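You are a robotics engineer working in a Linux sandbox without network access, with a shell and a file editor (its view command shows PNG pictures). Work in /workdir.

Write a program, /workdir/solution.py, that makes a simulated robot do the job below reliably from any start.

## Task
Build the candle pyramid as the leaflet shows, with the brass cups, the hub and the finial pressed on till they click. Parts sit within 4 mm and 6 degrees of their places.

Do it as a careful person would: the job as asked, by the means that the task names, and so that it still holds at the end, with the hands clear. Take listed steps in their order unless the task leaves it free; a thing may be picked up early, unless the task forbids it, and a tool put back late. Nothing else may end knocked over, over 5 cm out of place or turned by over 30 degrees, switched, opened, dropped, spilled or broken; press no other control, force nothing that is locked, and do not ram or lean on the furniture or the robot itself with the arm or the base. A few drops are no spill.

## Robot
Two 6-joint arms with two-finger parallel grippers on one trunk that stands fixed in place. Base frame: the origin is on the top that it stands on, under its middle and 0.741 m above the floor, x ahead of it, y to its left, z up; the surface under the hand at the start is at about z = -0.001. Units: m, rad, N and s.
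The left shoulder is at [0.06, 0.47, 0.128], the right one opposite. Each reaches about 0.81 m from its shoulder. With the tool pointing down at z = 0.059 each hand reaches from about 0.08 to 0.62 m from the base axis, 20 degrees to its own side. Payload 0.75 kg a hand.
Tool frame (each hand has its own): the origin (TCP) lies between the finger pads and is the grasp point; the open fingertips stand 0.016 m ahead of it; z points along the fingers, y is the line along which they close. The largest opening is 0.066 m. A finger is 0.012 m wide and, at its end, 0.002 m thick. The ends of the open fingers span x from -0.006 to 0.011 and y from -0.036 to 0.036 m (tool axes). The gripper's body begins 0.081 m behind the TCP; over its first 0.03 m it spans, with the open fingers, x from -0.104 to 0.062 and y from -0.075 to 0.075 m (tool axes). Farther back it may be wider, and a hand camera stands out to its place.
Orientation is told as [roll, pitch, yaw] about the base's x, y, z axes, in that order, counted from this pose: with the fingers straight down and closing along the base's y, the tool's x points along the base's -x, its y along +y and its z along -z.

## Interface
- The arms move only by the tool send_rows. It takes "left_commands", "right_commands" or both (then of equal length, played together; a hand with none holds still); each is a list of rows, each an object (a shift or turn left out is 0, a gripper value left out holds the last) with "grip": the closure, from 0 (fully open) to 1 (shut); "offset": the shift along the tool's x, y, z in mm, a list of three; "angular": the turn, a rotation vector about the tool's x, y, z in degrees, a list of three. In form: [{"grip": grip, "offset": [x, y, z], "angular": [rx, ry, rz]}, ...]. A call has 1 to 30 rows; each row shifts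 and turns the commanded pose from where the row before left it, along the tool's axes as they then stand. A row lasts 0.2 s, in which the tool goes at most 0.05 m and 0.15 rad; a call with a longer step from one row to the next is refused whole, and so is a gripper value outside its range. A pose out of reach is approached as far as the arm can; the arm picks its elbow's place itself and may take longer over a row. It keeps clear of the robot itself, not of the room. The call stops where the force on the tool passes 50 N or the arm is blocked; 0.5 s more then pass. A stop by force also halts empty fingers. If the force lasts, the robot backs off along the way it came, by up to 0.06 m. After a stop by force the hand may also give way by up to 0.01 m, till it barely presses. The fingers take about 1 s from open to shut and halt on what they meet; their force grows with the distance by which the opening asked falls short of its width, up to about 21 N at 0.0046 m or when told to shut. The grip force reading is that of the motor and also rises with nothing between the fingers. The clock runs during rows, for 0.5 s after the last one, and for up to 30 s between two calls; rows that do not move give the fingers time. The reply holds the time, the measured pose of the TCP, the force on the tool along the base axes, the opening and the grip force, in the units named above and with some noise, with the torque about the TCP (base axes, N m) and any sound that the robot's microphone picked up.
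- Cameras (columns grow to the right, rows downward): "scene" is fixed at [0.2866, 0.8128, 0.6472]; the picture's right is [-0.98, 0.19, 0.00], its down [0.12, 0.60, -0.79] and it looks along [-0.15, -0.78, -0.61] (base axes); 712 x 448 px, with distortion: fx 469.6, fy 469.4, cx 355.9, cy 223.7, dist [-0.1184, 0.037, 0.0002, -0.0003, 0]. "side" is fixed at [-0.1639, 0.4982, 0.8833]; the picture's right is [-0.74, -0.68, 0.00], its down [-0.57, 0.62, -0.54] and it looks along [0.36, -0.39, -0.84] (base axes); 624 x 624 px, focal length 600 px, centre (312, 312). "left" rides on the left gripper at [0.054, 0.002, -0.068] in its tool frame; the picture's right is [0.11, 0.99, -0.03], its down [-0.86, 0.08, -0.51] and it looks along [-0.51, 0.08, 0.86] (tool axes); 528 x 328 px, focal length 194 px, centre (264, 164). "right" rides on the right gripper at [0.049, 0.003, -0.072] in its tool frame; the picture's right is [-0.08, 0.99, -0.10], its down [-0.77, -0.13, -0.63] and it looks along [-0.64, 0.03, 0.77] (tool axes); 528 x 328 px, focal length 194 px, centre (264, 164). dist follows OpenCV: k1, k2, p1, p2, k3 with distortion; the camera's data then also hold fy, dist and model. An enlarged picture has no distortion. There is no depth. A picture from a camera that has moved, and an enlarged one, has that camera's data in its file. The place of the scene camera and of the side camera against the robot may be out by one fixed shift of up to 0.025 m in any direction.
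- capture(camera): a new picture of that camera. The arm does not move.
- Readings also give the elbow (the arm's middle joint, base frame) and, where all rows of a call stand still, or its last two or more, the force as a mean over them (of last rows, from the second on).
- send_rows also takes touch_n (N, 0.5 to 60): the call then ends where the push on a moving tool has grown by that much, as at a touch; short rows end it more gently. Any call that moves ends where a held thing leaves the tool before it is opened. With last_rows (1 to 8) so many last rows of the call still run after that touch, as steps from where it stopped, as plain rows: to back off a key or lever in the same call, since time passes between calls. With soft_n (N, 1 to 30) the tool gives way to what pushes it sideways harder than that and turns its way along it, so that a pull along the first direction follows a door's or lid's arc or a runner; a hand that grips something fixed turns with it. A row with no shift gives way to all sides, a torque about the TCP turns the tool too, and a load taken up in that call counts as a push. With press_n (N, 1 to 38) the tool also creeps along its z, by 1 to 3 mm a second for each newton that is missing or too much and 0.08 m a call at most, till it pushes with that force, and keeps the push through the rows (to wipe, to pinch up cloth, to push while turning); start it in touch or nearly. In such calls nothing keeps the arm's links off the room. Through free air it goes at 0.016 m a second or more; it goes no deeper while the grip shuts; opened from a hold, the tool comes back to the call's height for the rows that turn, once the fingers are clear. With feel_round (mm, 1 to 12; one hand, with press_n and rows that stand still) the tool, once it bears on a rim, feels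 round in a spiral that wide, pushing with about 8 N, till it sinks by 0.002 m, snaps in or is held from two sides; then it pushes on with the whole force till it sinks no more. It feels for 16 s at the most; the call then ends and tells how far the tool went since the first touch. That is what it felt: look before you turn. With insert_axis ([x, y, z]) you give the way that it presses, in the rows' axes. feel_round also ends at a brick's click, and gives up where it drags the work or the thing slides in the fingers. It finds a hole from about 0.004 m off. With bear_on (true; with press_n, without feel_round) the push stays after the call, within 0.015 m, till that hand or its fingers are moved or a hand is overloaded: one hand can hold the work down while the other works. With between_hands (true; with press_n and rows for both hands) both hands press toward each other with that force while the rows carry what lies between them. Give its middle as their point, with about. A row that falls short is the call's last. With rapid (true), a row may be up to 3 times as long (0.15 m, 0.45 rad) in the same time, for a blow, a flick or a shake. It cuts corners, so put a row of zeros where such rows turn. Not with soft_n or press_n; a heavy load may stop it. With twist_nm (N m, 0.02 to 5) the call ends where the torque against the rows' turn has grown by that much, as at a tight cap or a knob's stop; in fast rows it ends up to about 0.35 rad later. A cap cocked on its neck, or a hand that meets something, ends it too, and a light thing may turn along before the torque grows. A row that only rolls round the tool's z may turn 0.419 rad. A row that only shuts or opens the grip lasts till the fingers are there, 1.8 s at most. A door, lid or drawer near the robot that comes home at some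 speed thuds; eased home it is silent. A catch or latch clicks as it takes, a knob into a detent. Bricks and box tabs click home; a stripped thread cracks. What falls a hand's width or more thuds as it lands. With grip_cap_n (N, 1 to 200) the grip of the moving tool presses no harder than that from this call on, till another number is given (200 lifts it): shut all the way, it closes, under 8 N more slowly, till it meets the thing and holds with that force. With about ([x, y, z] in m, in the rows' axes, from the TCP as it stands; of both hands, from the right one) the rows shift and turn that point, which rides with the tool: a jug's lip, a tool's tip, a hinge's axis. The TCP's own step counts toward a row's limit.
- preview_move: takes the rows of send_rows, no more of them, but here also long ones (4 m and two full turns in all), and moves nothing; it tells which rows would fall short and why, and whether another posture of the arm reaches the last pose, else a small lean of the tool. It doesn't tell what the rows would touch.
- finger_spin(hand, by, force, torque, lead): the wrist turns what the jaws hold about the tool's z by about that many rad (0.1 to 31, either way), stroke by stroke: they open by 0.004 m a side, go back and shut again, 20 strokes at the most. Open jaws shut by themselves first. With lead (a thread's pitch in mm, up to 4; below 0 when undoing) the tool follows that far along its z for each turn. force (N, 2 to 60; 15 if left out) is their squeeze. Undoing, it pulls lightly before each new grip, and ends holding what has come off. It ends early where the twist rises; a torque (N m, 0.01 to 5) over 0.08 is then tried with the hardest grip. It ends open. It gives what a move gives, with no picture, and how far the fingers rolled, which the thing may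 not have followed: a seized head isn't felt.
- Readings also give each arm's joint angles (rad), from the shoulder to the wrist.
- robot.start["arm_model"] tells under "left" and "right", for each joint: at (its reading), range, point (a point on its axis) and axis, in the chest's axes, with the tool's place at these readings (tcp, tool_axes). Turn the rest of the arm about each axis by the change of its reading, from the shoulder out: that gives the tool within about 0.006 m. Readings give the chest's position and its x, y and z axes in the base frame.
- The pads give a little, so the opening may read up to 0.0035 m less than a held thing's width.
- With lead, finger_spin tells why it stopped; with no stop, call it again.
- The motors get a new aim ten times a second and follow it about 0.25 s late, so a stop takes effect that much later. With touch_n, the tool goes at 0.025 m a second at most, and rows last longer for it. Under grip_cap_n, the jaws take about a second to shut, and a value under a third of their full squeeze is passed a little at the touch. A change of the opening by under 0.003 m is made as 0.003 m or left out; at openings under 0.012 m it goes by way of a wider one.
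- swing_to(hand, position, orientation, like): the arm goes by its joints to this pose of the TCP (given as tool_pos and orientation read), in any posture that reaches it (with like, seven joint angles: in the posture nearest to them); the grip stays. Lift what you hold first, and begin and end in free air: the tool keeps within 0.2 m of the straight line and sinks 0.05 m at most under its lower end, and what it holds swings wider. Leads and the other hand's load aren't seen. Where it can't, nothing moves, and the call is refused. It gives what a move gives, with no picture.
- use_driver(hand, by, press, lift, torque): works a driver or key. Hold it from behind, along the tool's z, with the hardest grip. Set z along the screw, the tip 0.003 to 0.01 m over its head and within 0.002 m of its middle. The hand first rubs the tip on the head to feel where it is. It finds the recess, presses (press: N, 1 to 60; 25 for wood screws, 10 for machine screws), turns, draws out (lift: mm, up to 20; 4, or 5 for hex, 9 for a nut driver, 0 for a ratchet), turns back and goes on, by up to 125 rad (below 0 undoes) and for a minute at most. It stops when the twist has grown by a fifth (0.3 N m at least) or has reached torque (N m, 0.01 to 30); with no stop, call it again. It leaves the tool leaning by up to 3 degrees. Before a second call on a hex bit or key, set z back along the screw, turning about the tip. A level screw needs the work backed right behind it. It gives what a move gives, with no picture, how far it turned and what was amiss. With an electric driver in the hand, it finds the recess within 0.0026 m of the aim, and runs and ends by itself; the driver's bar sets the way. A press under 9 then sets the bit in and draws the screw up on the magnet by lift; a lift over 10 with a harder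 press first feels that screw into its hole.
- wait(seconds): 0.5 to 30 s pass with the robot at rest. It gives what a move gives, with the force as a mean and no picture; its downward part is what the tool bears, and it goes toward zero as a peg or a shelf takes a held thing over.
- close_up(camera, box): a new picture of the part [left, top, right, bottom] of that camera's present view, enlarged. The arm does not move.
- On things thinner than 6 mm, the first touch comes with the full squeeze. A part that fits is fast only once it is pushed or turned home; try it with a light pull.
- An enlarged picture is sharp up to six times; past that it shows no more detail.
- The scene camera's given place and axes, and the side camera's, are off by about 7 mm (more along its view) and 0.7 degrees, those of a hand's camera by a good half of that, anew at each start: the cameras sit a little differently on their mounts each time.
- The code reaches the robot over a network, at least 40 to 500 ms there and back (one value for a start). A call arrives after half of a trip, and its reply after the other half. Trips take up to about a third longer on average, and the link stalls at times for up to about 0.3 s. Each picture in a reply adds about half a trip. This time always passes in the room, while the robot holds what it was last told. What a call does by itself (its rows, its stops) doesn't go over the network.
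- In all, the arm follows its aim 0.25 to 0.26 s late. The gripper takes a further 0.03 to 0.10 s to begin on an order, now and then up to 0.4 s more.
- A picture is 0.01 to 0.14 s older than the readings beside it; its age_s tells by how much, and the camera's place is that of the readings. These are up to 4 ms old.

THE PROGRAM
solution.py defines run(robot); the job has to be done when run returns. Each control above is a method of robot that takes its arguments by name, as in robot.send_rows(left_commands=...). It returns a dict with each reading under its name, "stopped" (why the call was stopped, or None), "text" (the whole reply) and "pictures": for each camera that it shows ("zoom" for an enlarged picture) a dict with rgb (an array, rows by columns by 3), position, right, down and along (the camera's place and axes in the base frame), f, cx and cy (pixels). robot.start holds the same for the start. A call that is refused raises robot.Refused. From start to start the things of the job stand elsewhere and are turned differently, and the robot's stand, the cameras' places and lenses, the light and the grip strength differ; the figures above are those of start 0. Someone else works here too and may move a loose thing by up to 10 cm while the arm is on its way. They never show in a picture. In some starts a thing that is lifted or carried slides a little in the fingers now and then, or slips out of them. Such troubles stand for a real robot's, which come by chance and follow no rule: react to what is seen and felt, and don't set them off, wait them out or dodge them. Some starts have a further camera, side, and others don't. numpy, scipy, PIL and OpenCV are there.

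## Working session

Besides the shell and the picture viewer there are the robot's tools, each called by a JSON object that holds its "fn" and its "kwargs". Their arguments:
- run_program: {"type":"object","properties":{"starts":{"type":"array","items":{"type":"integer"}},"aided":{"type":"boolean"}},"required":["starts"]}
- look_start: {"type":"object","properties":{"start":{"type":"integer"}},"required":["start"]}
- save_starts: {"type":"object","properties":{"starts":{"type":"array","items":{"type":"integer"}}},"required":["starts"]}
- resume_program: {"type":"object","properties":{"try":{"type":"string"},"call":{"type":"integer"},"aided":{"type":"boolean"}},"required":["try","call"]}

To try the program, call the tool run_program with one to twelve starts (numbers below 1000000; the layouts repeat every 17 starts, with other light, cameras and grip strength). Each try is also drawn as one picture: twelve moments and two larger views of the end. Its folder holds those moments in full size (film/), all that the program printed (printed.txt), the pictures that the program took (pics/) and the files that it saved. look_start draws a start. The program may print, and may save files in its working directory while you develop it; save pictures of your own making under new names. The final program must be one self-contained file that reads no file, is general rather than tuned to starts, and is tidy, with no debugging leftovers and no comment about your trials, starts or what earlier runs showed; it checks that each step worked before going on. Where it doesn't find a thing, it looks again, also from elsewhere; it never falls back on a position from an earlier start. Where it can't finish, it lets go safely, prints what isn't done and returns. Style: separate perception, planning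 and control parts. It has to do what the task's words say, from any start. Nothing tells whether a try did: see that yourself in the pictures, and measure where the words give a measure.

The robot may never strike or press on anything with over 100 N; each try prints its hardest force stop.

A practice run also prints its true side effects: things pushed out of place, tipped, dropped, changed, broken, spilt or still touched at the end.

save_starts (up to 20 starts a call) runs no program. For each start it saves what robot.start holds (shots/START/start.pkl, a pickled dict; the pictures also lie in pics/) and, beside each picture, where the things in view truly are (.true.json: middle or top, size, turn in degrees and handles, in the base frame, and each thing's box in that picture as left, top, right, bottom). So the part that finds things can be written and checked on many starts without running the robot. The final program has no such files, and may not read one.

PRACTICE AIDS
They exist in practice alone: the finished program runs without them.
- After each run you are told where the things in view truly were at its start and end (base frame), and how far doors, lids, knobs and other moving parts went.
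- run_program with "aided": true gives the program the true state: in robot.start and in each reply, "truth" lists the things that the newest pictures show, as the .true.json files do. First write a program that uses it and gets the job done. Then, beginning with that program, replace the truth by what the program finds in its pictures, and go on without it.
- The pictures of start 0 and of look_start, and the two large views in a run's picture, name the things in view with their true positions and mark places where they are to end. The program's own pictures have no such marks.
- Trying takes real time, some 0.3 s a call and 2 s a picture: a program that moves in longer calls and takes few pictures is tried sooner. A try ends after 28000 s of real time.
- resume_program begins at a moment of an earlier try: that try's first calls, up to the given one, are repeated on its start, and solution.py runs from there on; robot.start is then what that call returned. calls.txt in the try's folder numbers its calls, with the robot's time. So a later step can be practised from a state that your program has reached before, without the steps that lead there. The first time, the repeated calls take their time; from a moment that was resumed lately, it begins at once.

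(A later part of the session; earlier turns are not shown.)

```bash
cd /workdir && cp solution.py dev/final038.py && rm -rf /tmp/src038 && cp -r src /tmp/src038 && ls runs/038_start77 && ls runs/038_start77/film && ls runs/038_start77/pics | tail -6 && python -c "
from PIL import Image
print(Image.open('runs/038_start77/film.png').size)
import glob
for f in sorted(glob.glob('runs/038_start77/film/*'))[-4:]:
    print(f, Image.open(f).size if f.endswith('png') else '')
"; cat runs/038_start123/printed.txt
```

```text
calls.txt
film
film.png
pics
printed.txt
solution.py
00_0s.png
01_51s.png
02_112s.png
03_189s.png
04_314s.png
05_516s.png
06_834s.png
07_1026s.png
08_1266s.png
09_1562s.png
10_1922s.png
11_2329s.png
983_zoom.json
983_zoom.png
986_zoom.json
986_zoom.png
990_zoom.json
990_zoom.png
(1280, 1000)
runs/038_start77/film/08_1266s.png (640, 400)
runs/038_start77/film/09_1562s.png (640, 400)
runs/038_start77/film/10_1922s.png (640, 400)
runs/038_start77/film/11_2329s.png (640, 400)
Trying again, as stopped in row 13 (right hand): the held thing left the tool; the commanded pose is now the measured one.
Trying again, as there is no way to bring the vane to its place.
Trying again, as there is no way to bring the vane to its place.
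The pyramid is built; 6 clicks were heard.
```

View /workdir/runs/038_start123/film.png

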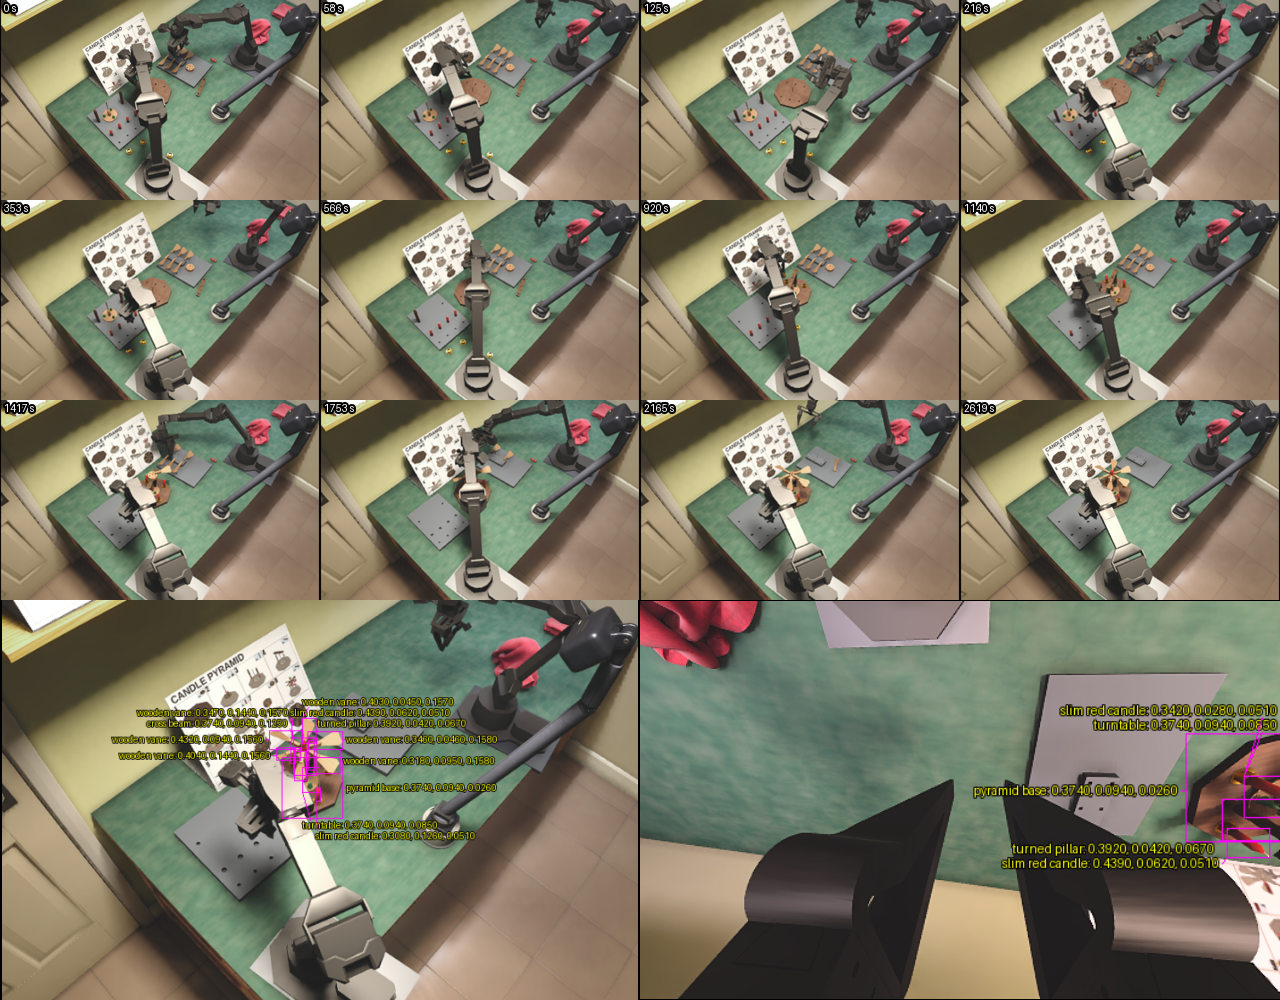

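```bash
cd /workdir && cat > dev/meas038.py <<'EOF'
import numpy as np
# base, turntable, 2 pillars, beam, 4 candles, 6 vanes, cup: x y z (mm) turn
D = {
77:"329 44 21 -103;329 44 80 0;342 98 61 0;317 -10 61 0;329 44 120 -103;290 106 46 0;267 5 46 0;392 83 46 0;369 -19 46 0;272 40 152 -176;362 -3 153 -56;387 49 152 4;304 -7 153 -116;354 96 152 64;297 92 152 124;369 -19 12 0",
83:"369 38 29 -109;369 37 89 0;388 91 70 0;350 -16 70 0;369 37 130 -110;302 6 54 0;402 -30 54 0;437 70 54 0;337 106 54 0;337 -13 162 -123;311 38 163 177;342 88 164 117;396 -16 162 -63;427 33 163 -3;400 85 164 57;302 5 20 0",
85:"394 61 30 122;394 62 92 0;363 110 72 0;425 12 72 0;394 62 134 -58;411 136 56 0;320 78 56 0;469 44 56 0;377 -14 56 0;334 66 167 178;426 114 166 57;362 13 168 -122;453 61 167 -3;366 116 166 117;421 10 168 -63;320 78 21 0",
86:"332 14 31 -97;332 14 98 0;339 77 77 0;324 -49 77 0;331 14 144 83;266 -37 59 0;397 65 59 0;281 79 59 0;383 -52 59 0;268 7 180 -174;397 20 180 6;359 72 180 66;306 -46 180 -114;295 66 180 126;370 -39 180 -54;266 -37 22 0",
87:"288 29 26 -99;288 28 93 0;298 92 72 0;277 -35 72 0;288 28 140 81;356 78 54 0;238 97 55 0;337 -40 54 0;219 -20 54 0;222 25 177 -177;258 -31 177 -117;354 32 177 3;252 83 177 123;317 87 177 63;324 -27 177 -57;337 -40 16 0",
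90:"297 54 33 -88;297 53 100 0;300 -10 79 0;294 117 79 0;297 53 146 -87;359 -3 61 0;235 110 61 0;240 -8 61 0;353 115 61 0;335 0 182 -55;363 59 182 5;232 48 183 -175;270 -6 183 -115;260 107 182 125;325 113 182 65;353 115 23 0",
95:"404 40 29 75;403 41 92 0;419 98 72 0;389 -17 72 0;404 41 135 75;365 108 55 0;336 1 55 0;471 80 55 0;443 -27 55 0;431 -12 170 -62;374 96 168 118;463 40 169 -2;370 -10 169 -122;435 94 169 58;342 44 168 178;336 1 20 0",
98:"242 25 29 -166;243 25 90 0;298 38 71 0;187 12 71 0;242 25 131 -166;306 -14 55 0;178 64 55 0;203 -39 55 0;281 89 55 0;186 13 164 -168;301 37 163 12;262 80 164 72;282 -19 163 -48;204 68 164 132;225 -31 164 -108;178 64 20 0",
106:"368 96 26 -70;367 96 85 0;387 44 67 0;349 148 67 0;368 96 125 110;301 126 51 0;434 65 51 0;338 29 51 0;398 162 51 0;327 138 156 135;422 112 157 15;312 83 157 -165;352 43 158 -105;407 57 158 -45;382 153 156 75;398 162 18 0",
123:"374 94 26 -71;374 94 85 0;355 146 67 0;392 42 67 0;374 94 125 109;308 126 51 0;342 28 51 0;439 62 51 0;405 159 51 0;347 144 157 120;403 45 157 -60;404 144 156 60;346 46 158 -120;432 94 156 0;318 95 158 180;405 160 18 0",
125:"386 54 25 -76;385 55 89 0;371 113 69 0;400 -5 69 0;385 55 133 103;317 96 52 0;454 13 52 0;344 -15 52 0;427 123 52 0;322 60 168 176;350 4 169 -124;419 108 168 56;356 112 167 116;447 52 169 -4;412 0 169 -64;344 -14 15 0",
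131:"360 -4 23 49;361 -5 86 0;321 -49 66 0;399 41 66 0;360 -5 129 49;355 75 49 0;439 2 49 0;282 -10 49 0;366 -82 50 0;300 0 164 174;386 -62 162 -66;325 -56 163 -126;397 43 164 54;422 -12 163 -6;336 50 165 114;366 -82 14 0"}
rows = {}
for s, t in D.items():
    a = np.array([r.split() for r in t.split(';')], float)
    b = a[0]; c, n = np.cos(np.radians(b[3])), np.sin(np.radians(b[3]))
    p = a[:, :3] - b[:3]; q = np.c_[c*p[:,0]+n*p[:,1], -n*p[:,0]+c*p[:,1], p[:,2]]
    k = np.hypot(q[5:9,0], q[5:9,1]).mean() / (56.2*2**.5)
    side = [np.hypot(*q[1,:2]), np.hypot(*q[4,:2])] + [np.hypot(abs(x)-60*k, y) for x,y,_ in q[2:4]] + [np.hypot(abs(x)-56.2*k, abs(y)-56.2*k) for x,y,_ in q[[5,6,7,8,15]]]
    ph = np.angle(np.exp(6j*np.radians(a[9:15,3])).mean())/6
    ang = ph + np.round((np.radians(a[9:15,3])-ph)/(np.pi/3))*np.pi/3
    vside = np.abs(p[9:15,0]+1j*p[9:15,1] - 61.8*k*np.exp(1j*ang))
    rows[s] = (k, max(side), vside.max(), np.abs(np.degrees(ang)-a[9:15,3]).max(), abs((a[4,3]-b[3]+90)%180-90), len(set(np.round((ang-ph)/(np.pi/3)).astype(int)%6)), q[:,2]/k)
med = np.median([r[-1] for r in rows.values()], 0)
for s, r in rows.items():
    print(s, 'size %.3f side %.1f vane side %.1f vane turn %.1f beam turn %.0f holes %d' % r[:6], 'height dev %.1f' % np.abs((r[-1]-med)*r[0]).max())
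print(med.round(1))
EOF
python dev/meas038.py
python - <<'EOF'
from PIL import Image, ImageDraw
import glob, os
starts=[77,83,85,86,87,90,95,98,106,123,125,131]
W,H=330,250
sheet=Image.new('RGB',(6*W,4*H))
d=ImageDraw.Draw(sheet)
for i,s in enumerate(starts):
    fs=sorted(glob.glob(f'/workdir/runs/038_start{s}/pics/*_zoom.png'),key=lambda f:int(os.path.basename(f).split('_')[0]))
    last=sorted(glob.glob(f'/workdir/runs/038_start{s}/film/*.png'))[-1]
    for j,f in enumerate([fs[-1],last]):
        im=Image.open(f).convert('RGB')
        if j: im=im.crop((150,30,480,280))
        im.thumbnail((W,H))
        x,y=((i%3)*2+j)*W,(i//3)*H
        sheet.paste(im,(x,y)); d.text((x+3,y+3),f'{s} {os.path.basename(f)}',fill='yellow')
sheet.save('/workdir/view/a.png')
EOF
```

```text
77 size 0.929 side 1.0 vane side 1.2 vane turn 0.0 beam turn 0 holes 6 height dev 1.4
83 size 0.944 side 1.1 vane side 3.1 vane turn 0.0 beam turn 1 holes 6 height dev 1.4
85 size 0.965 side 1.0 vane side 2.8 vane turn 0.7 beam turn 0 holes 6 height dev 1.1
86 size 1.044 side 1.0 vane side 1.2 vane turn 0.0 beam turn 0 holes 6 height dev 0.8
87 size 1.062 side 1.5 vane side 1.6 vane turn 0.0 beam turn 0 holes 6 height dev 0.8
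90 size 1.053 side 1.3 vane side 1.3 vane turn 0.0 beam turn 1 holes 6 height dev 1.2
95 size 0.982 side 1.4 vane side 2.8 vane turn 0.0 beam turn 0 holes 6 height dev 1.4
98 size 0.943 side 1.3 vane side 2.0 vane turn 0.0 beam turn 0 holes 6 height dev 1.0
106 size 0.919 side 1.2 vane side 2.3 vane turn 0.0 beam turn 0 holes 6 height dev 1.4
123 size 0.916 side 1.1 vane side 2.0 vane turn 0.0 beam turn 0 holes 6 height dev 1.7
125 size 1.010 side 1.4 vane side 3.2 vane turn 0.0 beam turn 1 holes 6 height dev 1.8
131 size 0.990 side 1.4 vane side 2.7 vane turn 0.0 beam turn 0 holes 6 height dev 1.8
[  0.   63.9  43.6  43.6 107.5  26.8  26.9  26.8  26.9 142.1 142.1 142.5
 142.3 142.1 142.6  -9.4]
```

View /workdir/view/a.png

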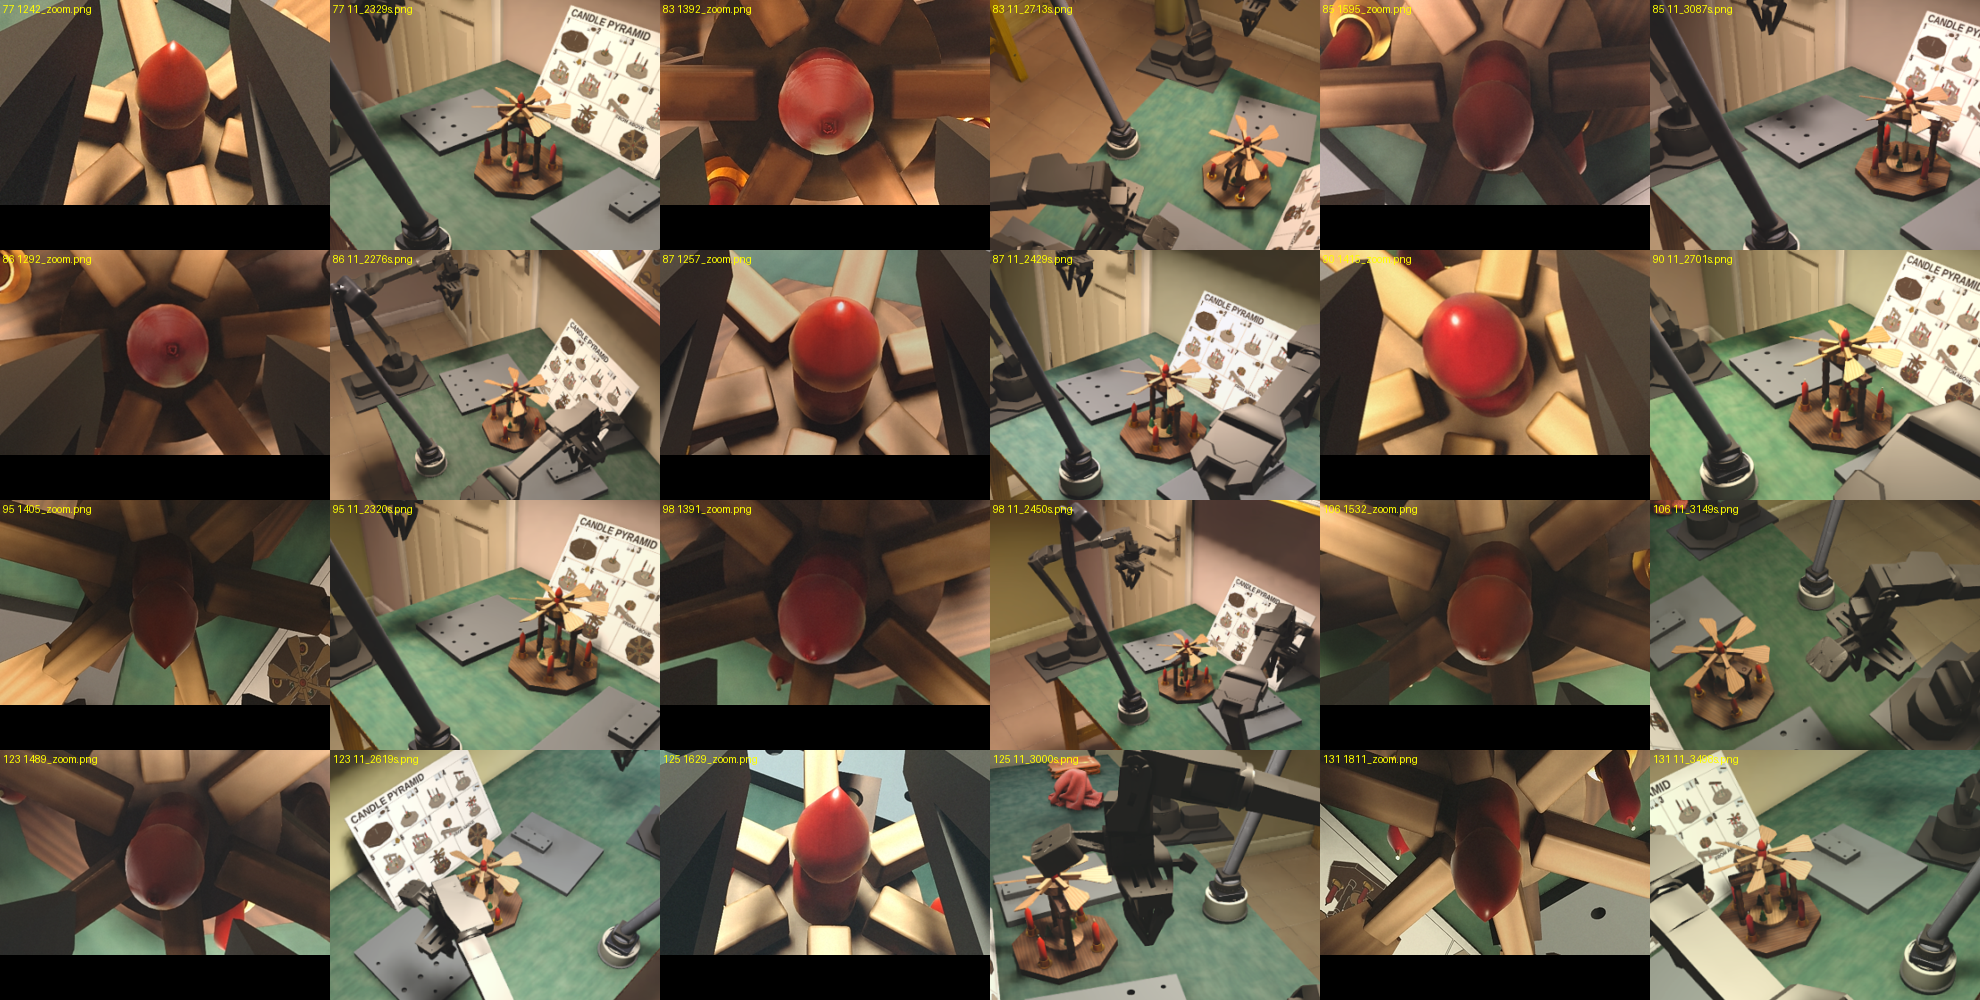

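```bash
cd /workdir; head -3 runs/038_start131/calls.txt; for s in 77 83 85 86 87 90 95 98 106 123 125 131; do echo "== $s"; grep -n -i -E "left the tool|thud|blocked|force" runs/038_start$s/calls.txt | cut -c1-170 | head -5; done; cat dev/strip.py; grep -n -E "open\(|import |truth|pickle|print\(" solution.py
```

```text
1 0.9 s swing_to
2 4.4 s send_rows
3 5.4 s swing_to
== 77
== 83
== 85
== 86
== 87
== 90
== 95
== 98
== 106
== 123
== 125
== 131
"""strip.py RUN LO HI: contact sheet of a clean run's pictures, with call numbers and camera places -> view/a.png"""
import glob,cv2,numpy as np,json,os,sys
d='/workdir/runs/'+sys.argv[1]+'/';lo,hi=map(int,sys.argv[2:4])
fs=sorted(glob.glob(d+'pics/*.png'),key=lambda f:int(os.path.basename(f).split('_')[0]))
fs=[f for f in fs if not os.path.basename(f).startswith('000')]
pc=[c for c in map(str.split,open(d+'calls.txt')) if c[3] in('close_up','capture')]
ims=[]
for f,c in zip(fs,pc):
    if lo<int(c[0])<hi:
        j=json.load(open(f[:-4]+'.json'))
        im=cv2.resize(cv2.imread(f),(240,150),interpolation=cv2.INTER_AREA)
        cv2.putText(im,c[0]+' '+' '.join('%d'%(1000*v) for v in j['position']),(3,14),0,.45,(0,255,255),1);ims.append(im)
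while len(ims)%6: ims.append(ims[0]*0)
cv2.imwrite('/workdir/view/a.png',np.vstack([np.hstack(ims[i:i+6]) for i in range(0,len(ims),6)]))
10:import itertools
11:import math
12:from collections import namedtuple
13:from contextlib import suppress
14:from dataclasses import dataclass
15:from functools import cached_property, partial
17:import cv2
18:import numpy as np
19:from scipy.spatial import ConvexHull
20:from scipy.spatial.transform import Rotation
2096:                print(f"Trying again, as {setback}.")
2342:        print(f"The pyramid is built; {builder.clicks} clicks were heard.")
2344:        print(f"Giving up, as {setback}. Not done: {', '.join(builder.missing())}.")
```

View /workdir/runs/038_start131/film.png

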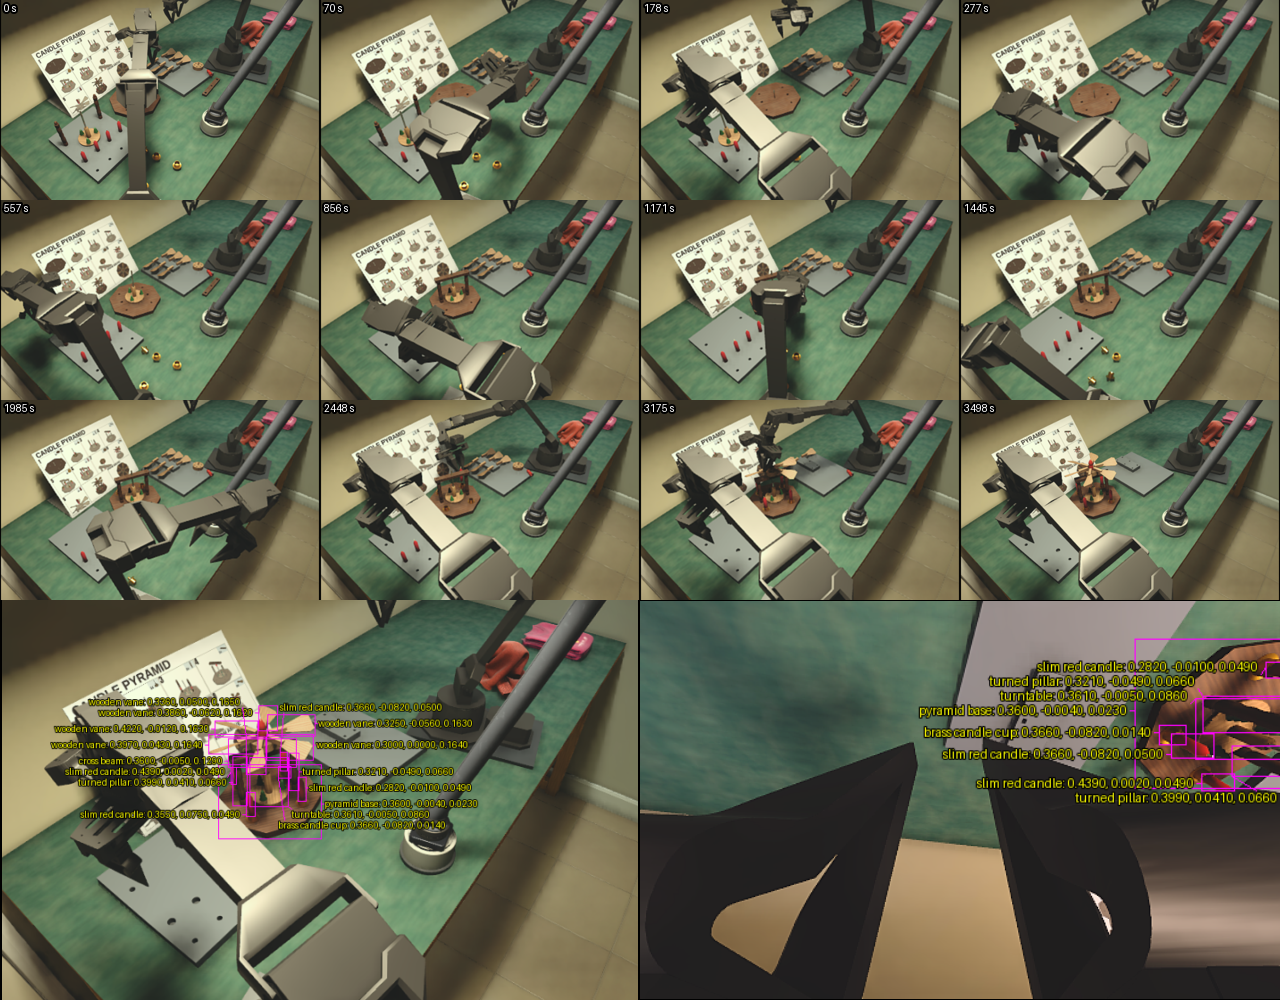

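```bash
cd /workdir && awk '$2>560 && $2<1300 {print $1}' runs/038_start131/calls.txt | sed -n '1p;$p'; python dev/strip.py 038_start131 $(awk '$2>690 {print $1; exit}' runs/038_start131/calls.txt) $(awk '$2>1400 {print $1; exit}' runs/038_start131/calls.txt); python - <<'EOF'
from PIL import Image, ImageDraw
import glob, os, re, numpy as np, cv2
im=Image.open('/workdir/view/a.png'); print(im.size)
w,h=im.size
if h>1500:
    n=(h//150+1)//2*150
    o=Image.new('RGB',(2*w,n)); o.paste(im.crop((0,0,w,n)),(0,0)); o.paste(im.crop((0,n,w,h)),(w,0)); o.thumbnail((2000,2000)); o.save('/workdir/view/a.png')
best={}
for d in glob.glob('/workdir/runs/03[368]_start*'):
    s=int(d.split('start')[1])
    for f in sorted(glob.glob(d+'/film/*.png')):
        a=cv2.imread(f); hsv=cv2.cvtColor(a,cv2.COLOR_BGR2HSV)
        m=((hsv[...,1]<55)&(hsv[...,2]>175)).astype(np.uint8)
        m2=cv2.morphologyEx(m,cv2.MORPH_CLOSE,np.ones((21,21),np.uint8))
        n,lab,st,_=cv2.connectedComponentsWithStats(m2)
        for i in range(1,n):
            ink=((lab==i)&(hsv[...,2]<110)).sum()
            if ink>best.get(s%17,(0,))[0]: best[s%17]=(ink,f,st[i,:4],s)
sheet=Image.new('RGB',(6*330,3*330)); dr=ImageDraw.Draw(sheet)
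for k,(ink,f,(x,y,w,h),s) in sorted(best.items()):
    c=Image.open(f).convert('RGB').crop((x,y,x+w,y+h)); z=330/max(w,h); c=c.resize((int(w*z),int(h*z)),Image.LANCZOS)
    sheet.paste(c,(k%6*330,k//6*330)); dr.text((k%6*330+3,k//6*330+3),f'layout {k} ({s})',fill='red')
sheet.save('/workdir/view/b.png'); print(sorted(best))
EOF
```

```text
227
587
(1440, 1650)
[0, 1, 2, 3, 4, 5, 6, 7, 8, 9, 10, 11, 12, 13, 14, 15, 16]
```

View /workdir/view/a.png

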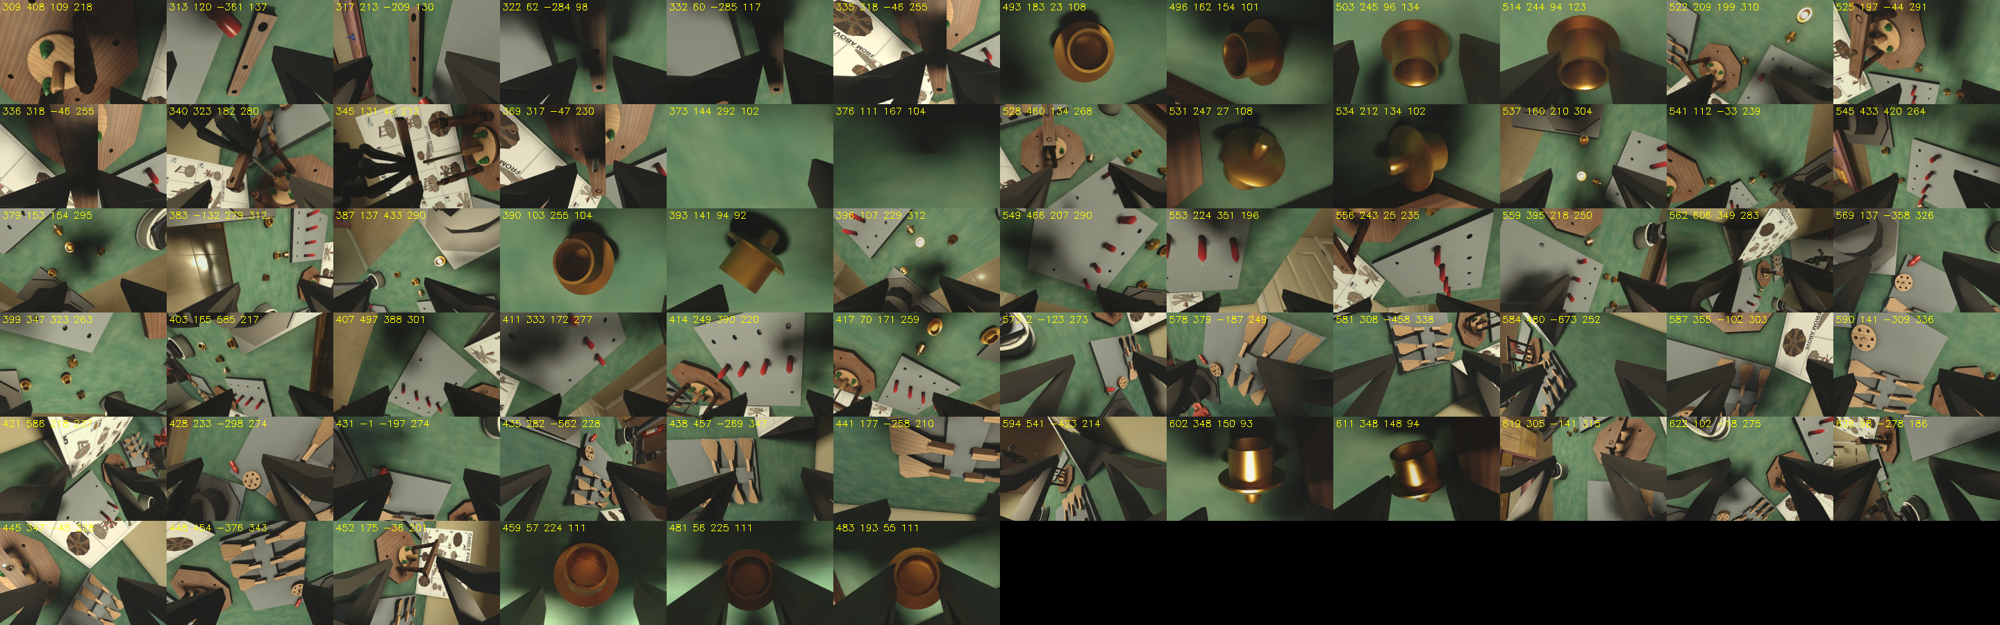

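View /workdir/view/b.png

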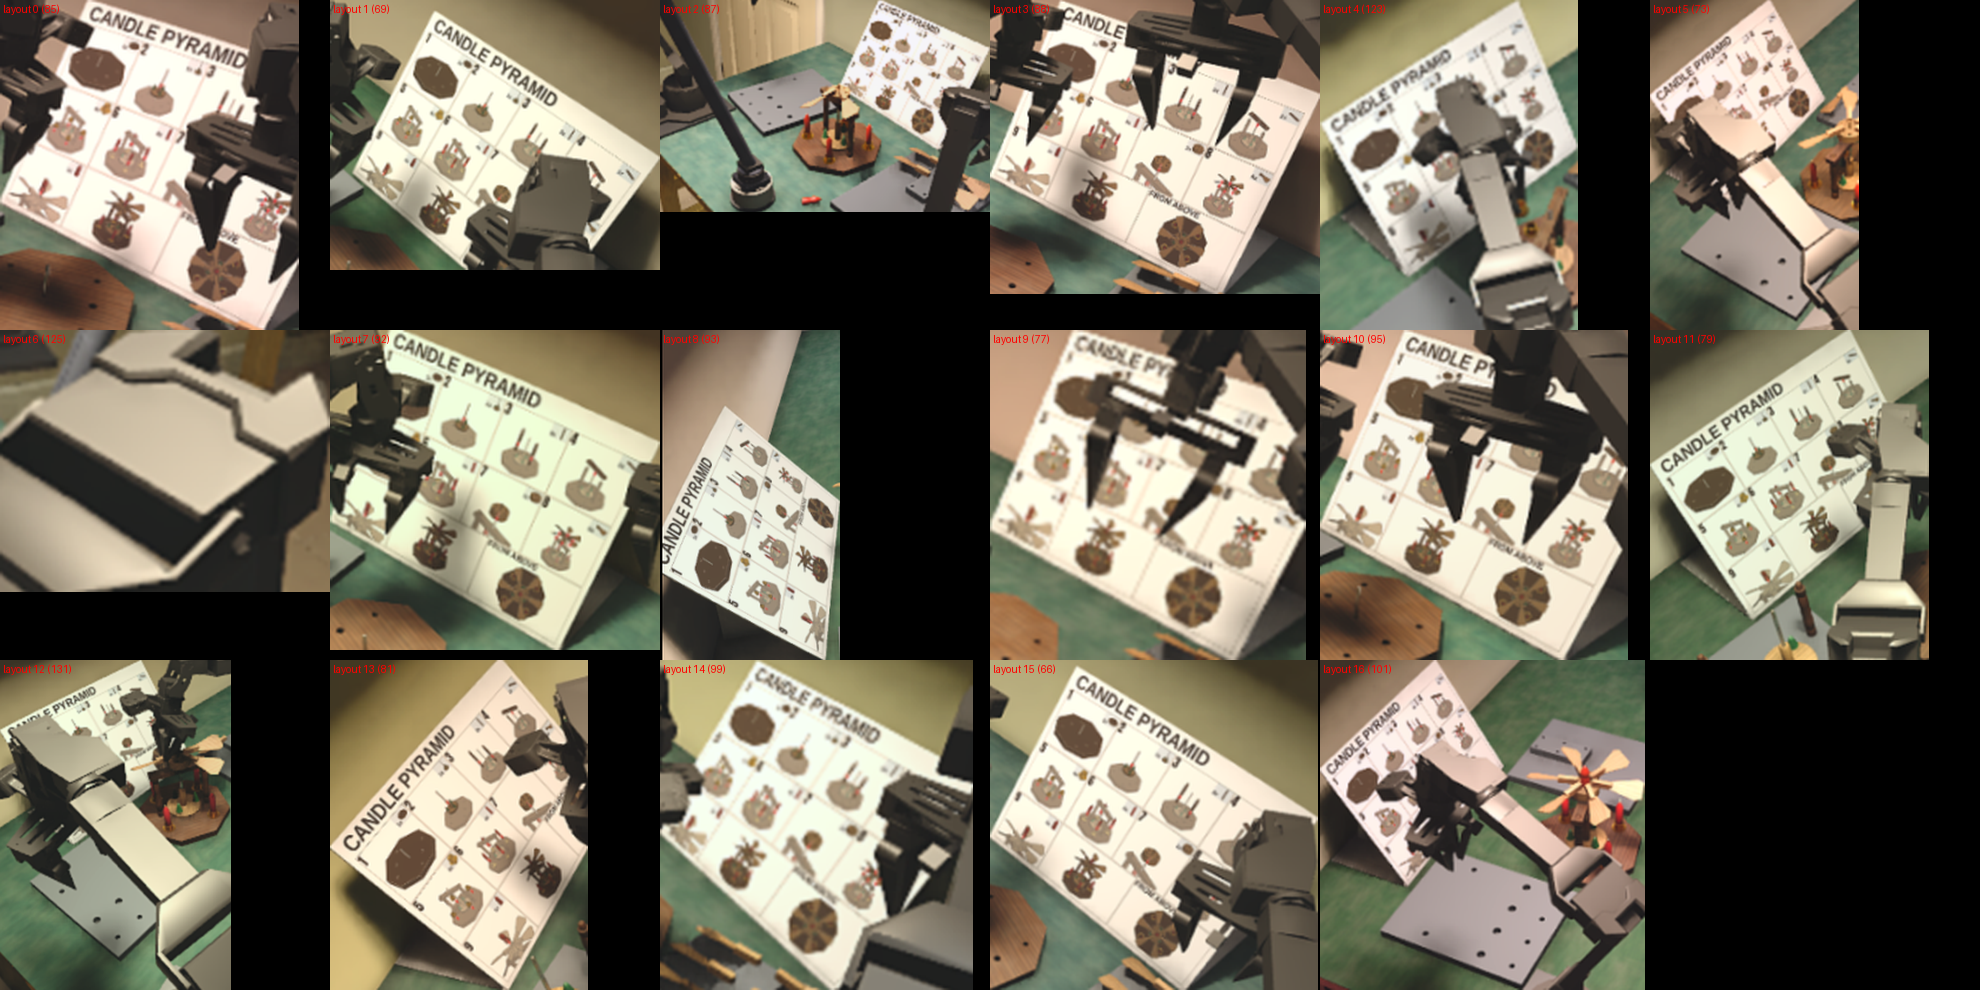

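```bash
cd /workdir && cmp solution.py runs/038_start77/solution.py && echo "solution.py is the version that was run"
```

```text
solution.py is the version that was run
```

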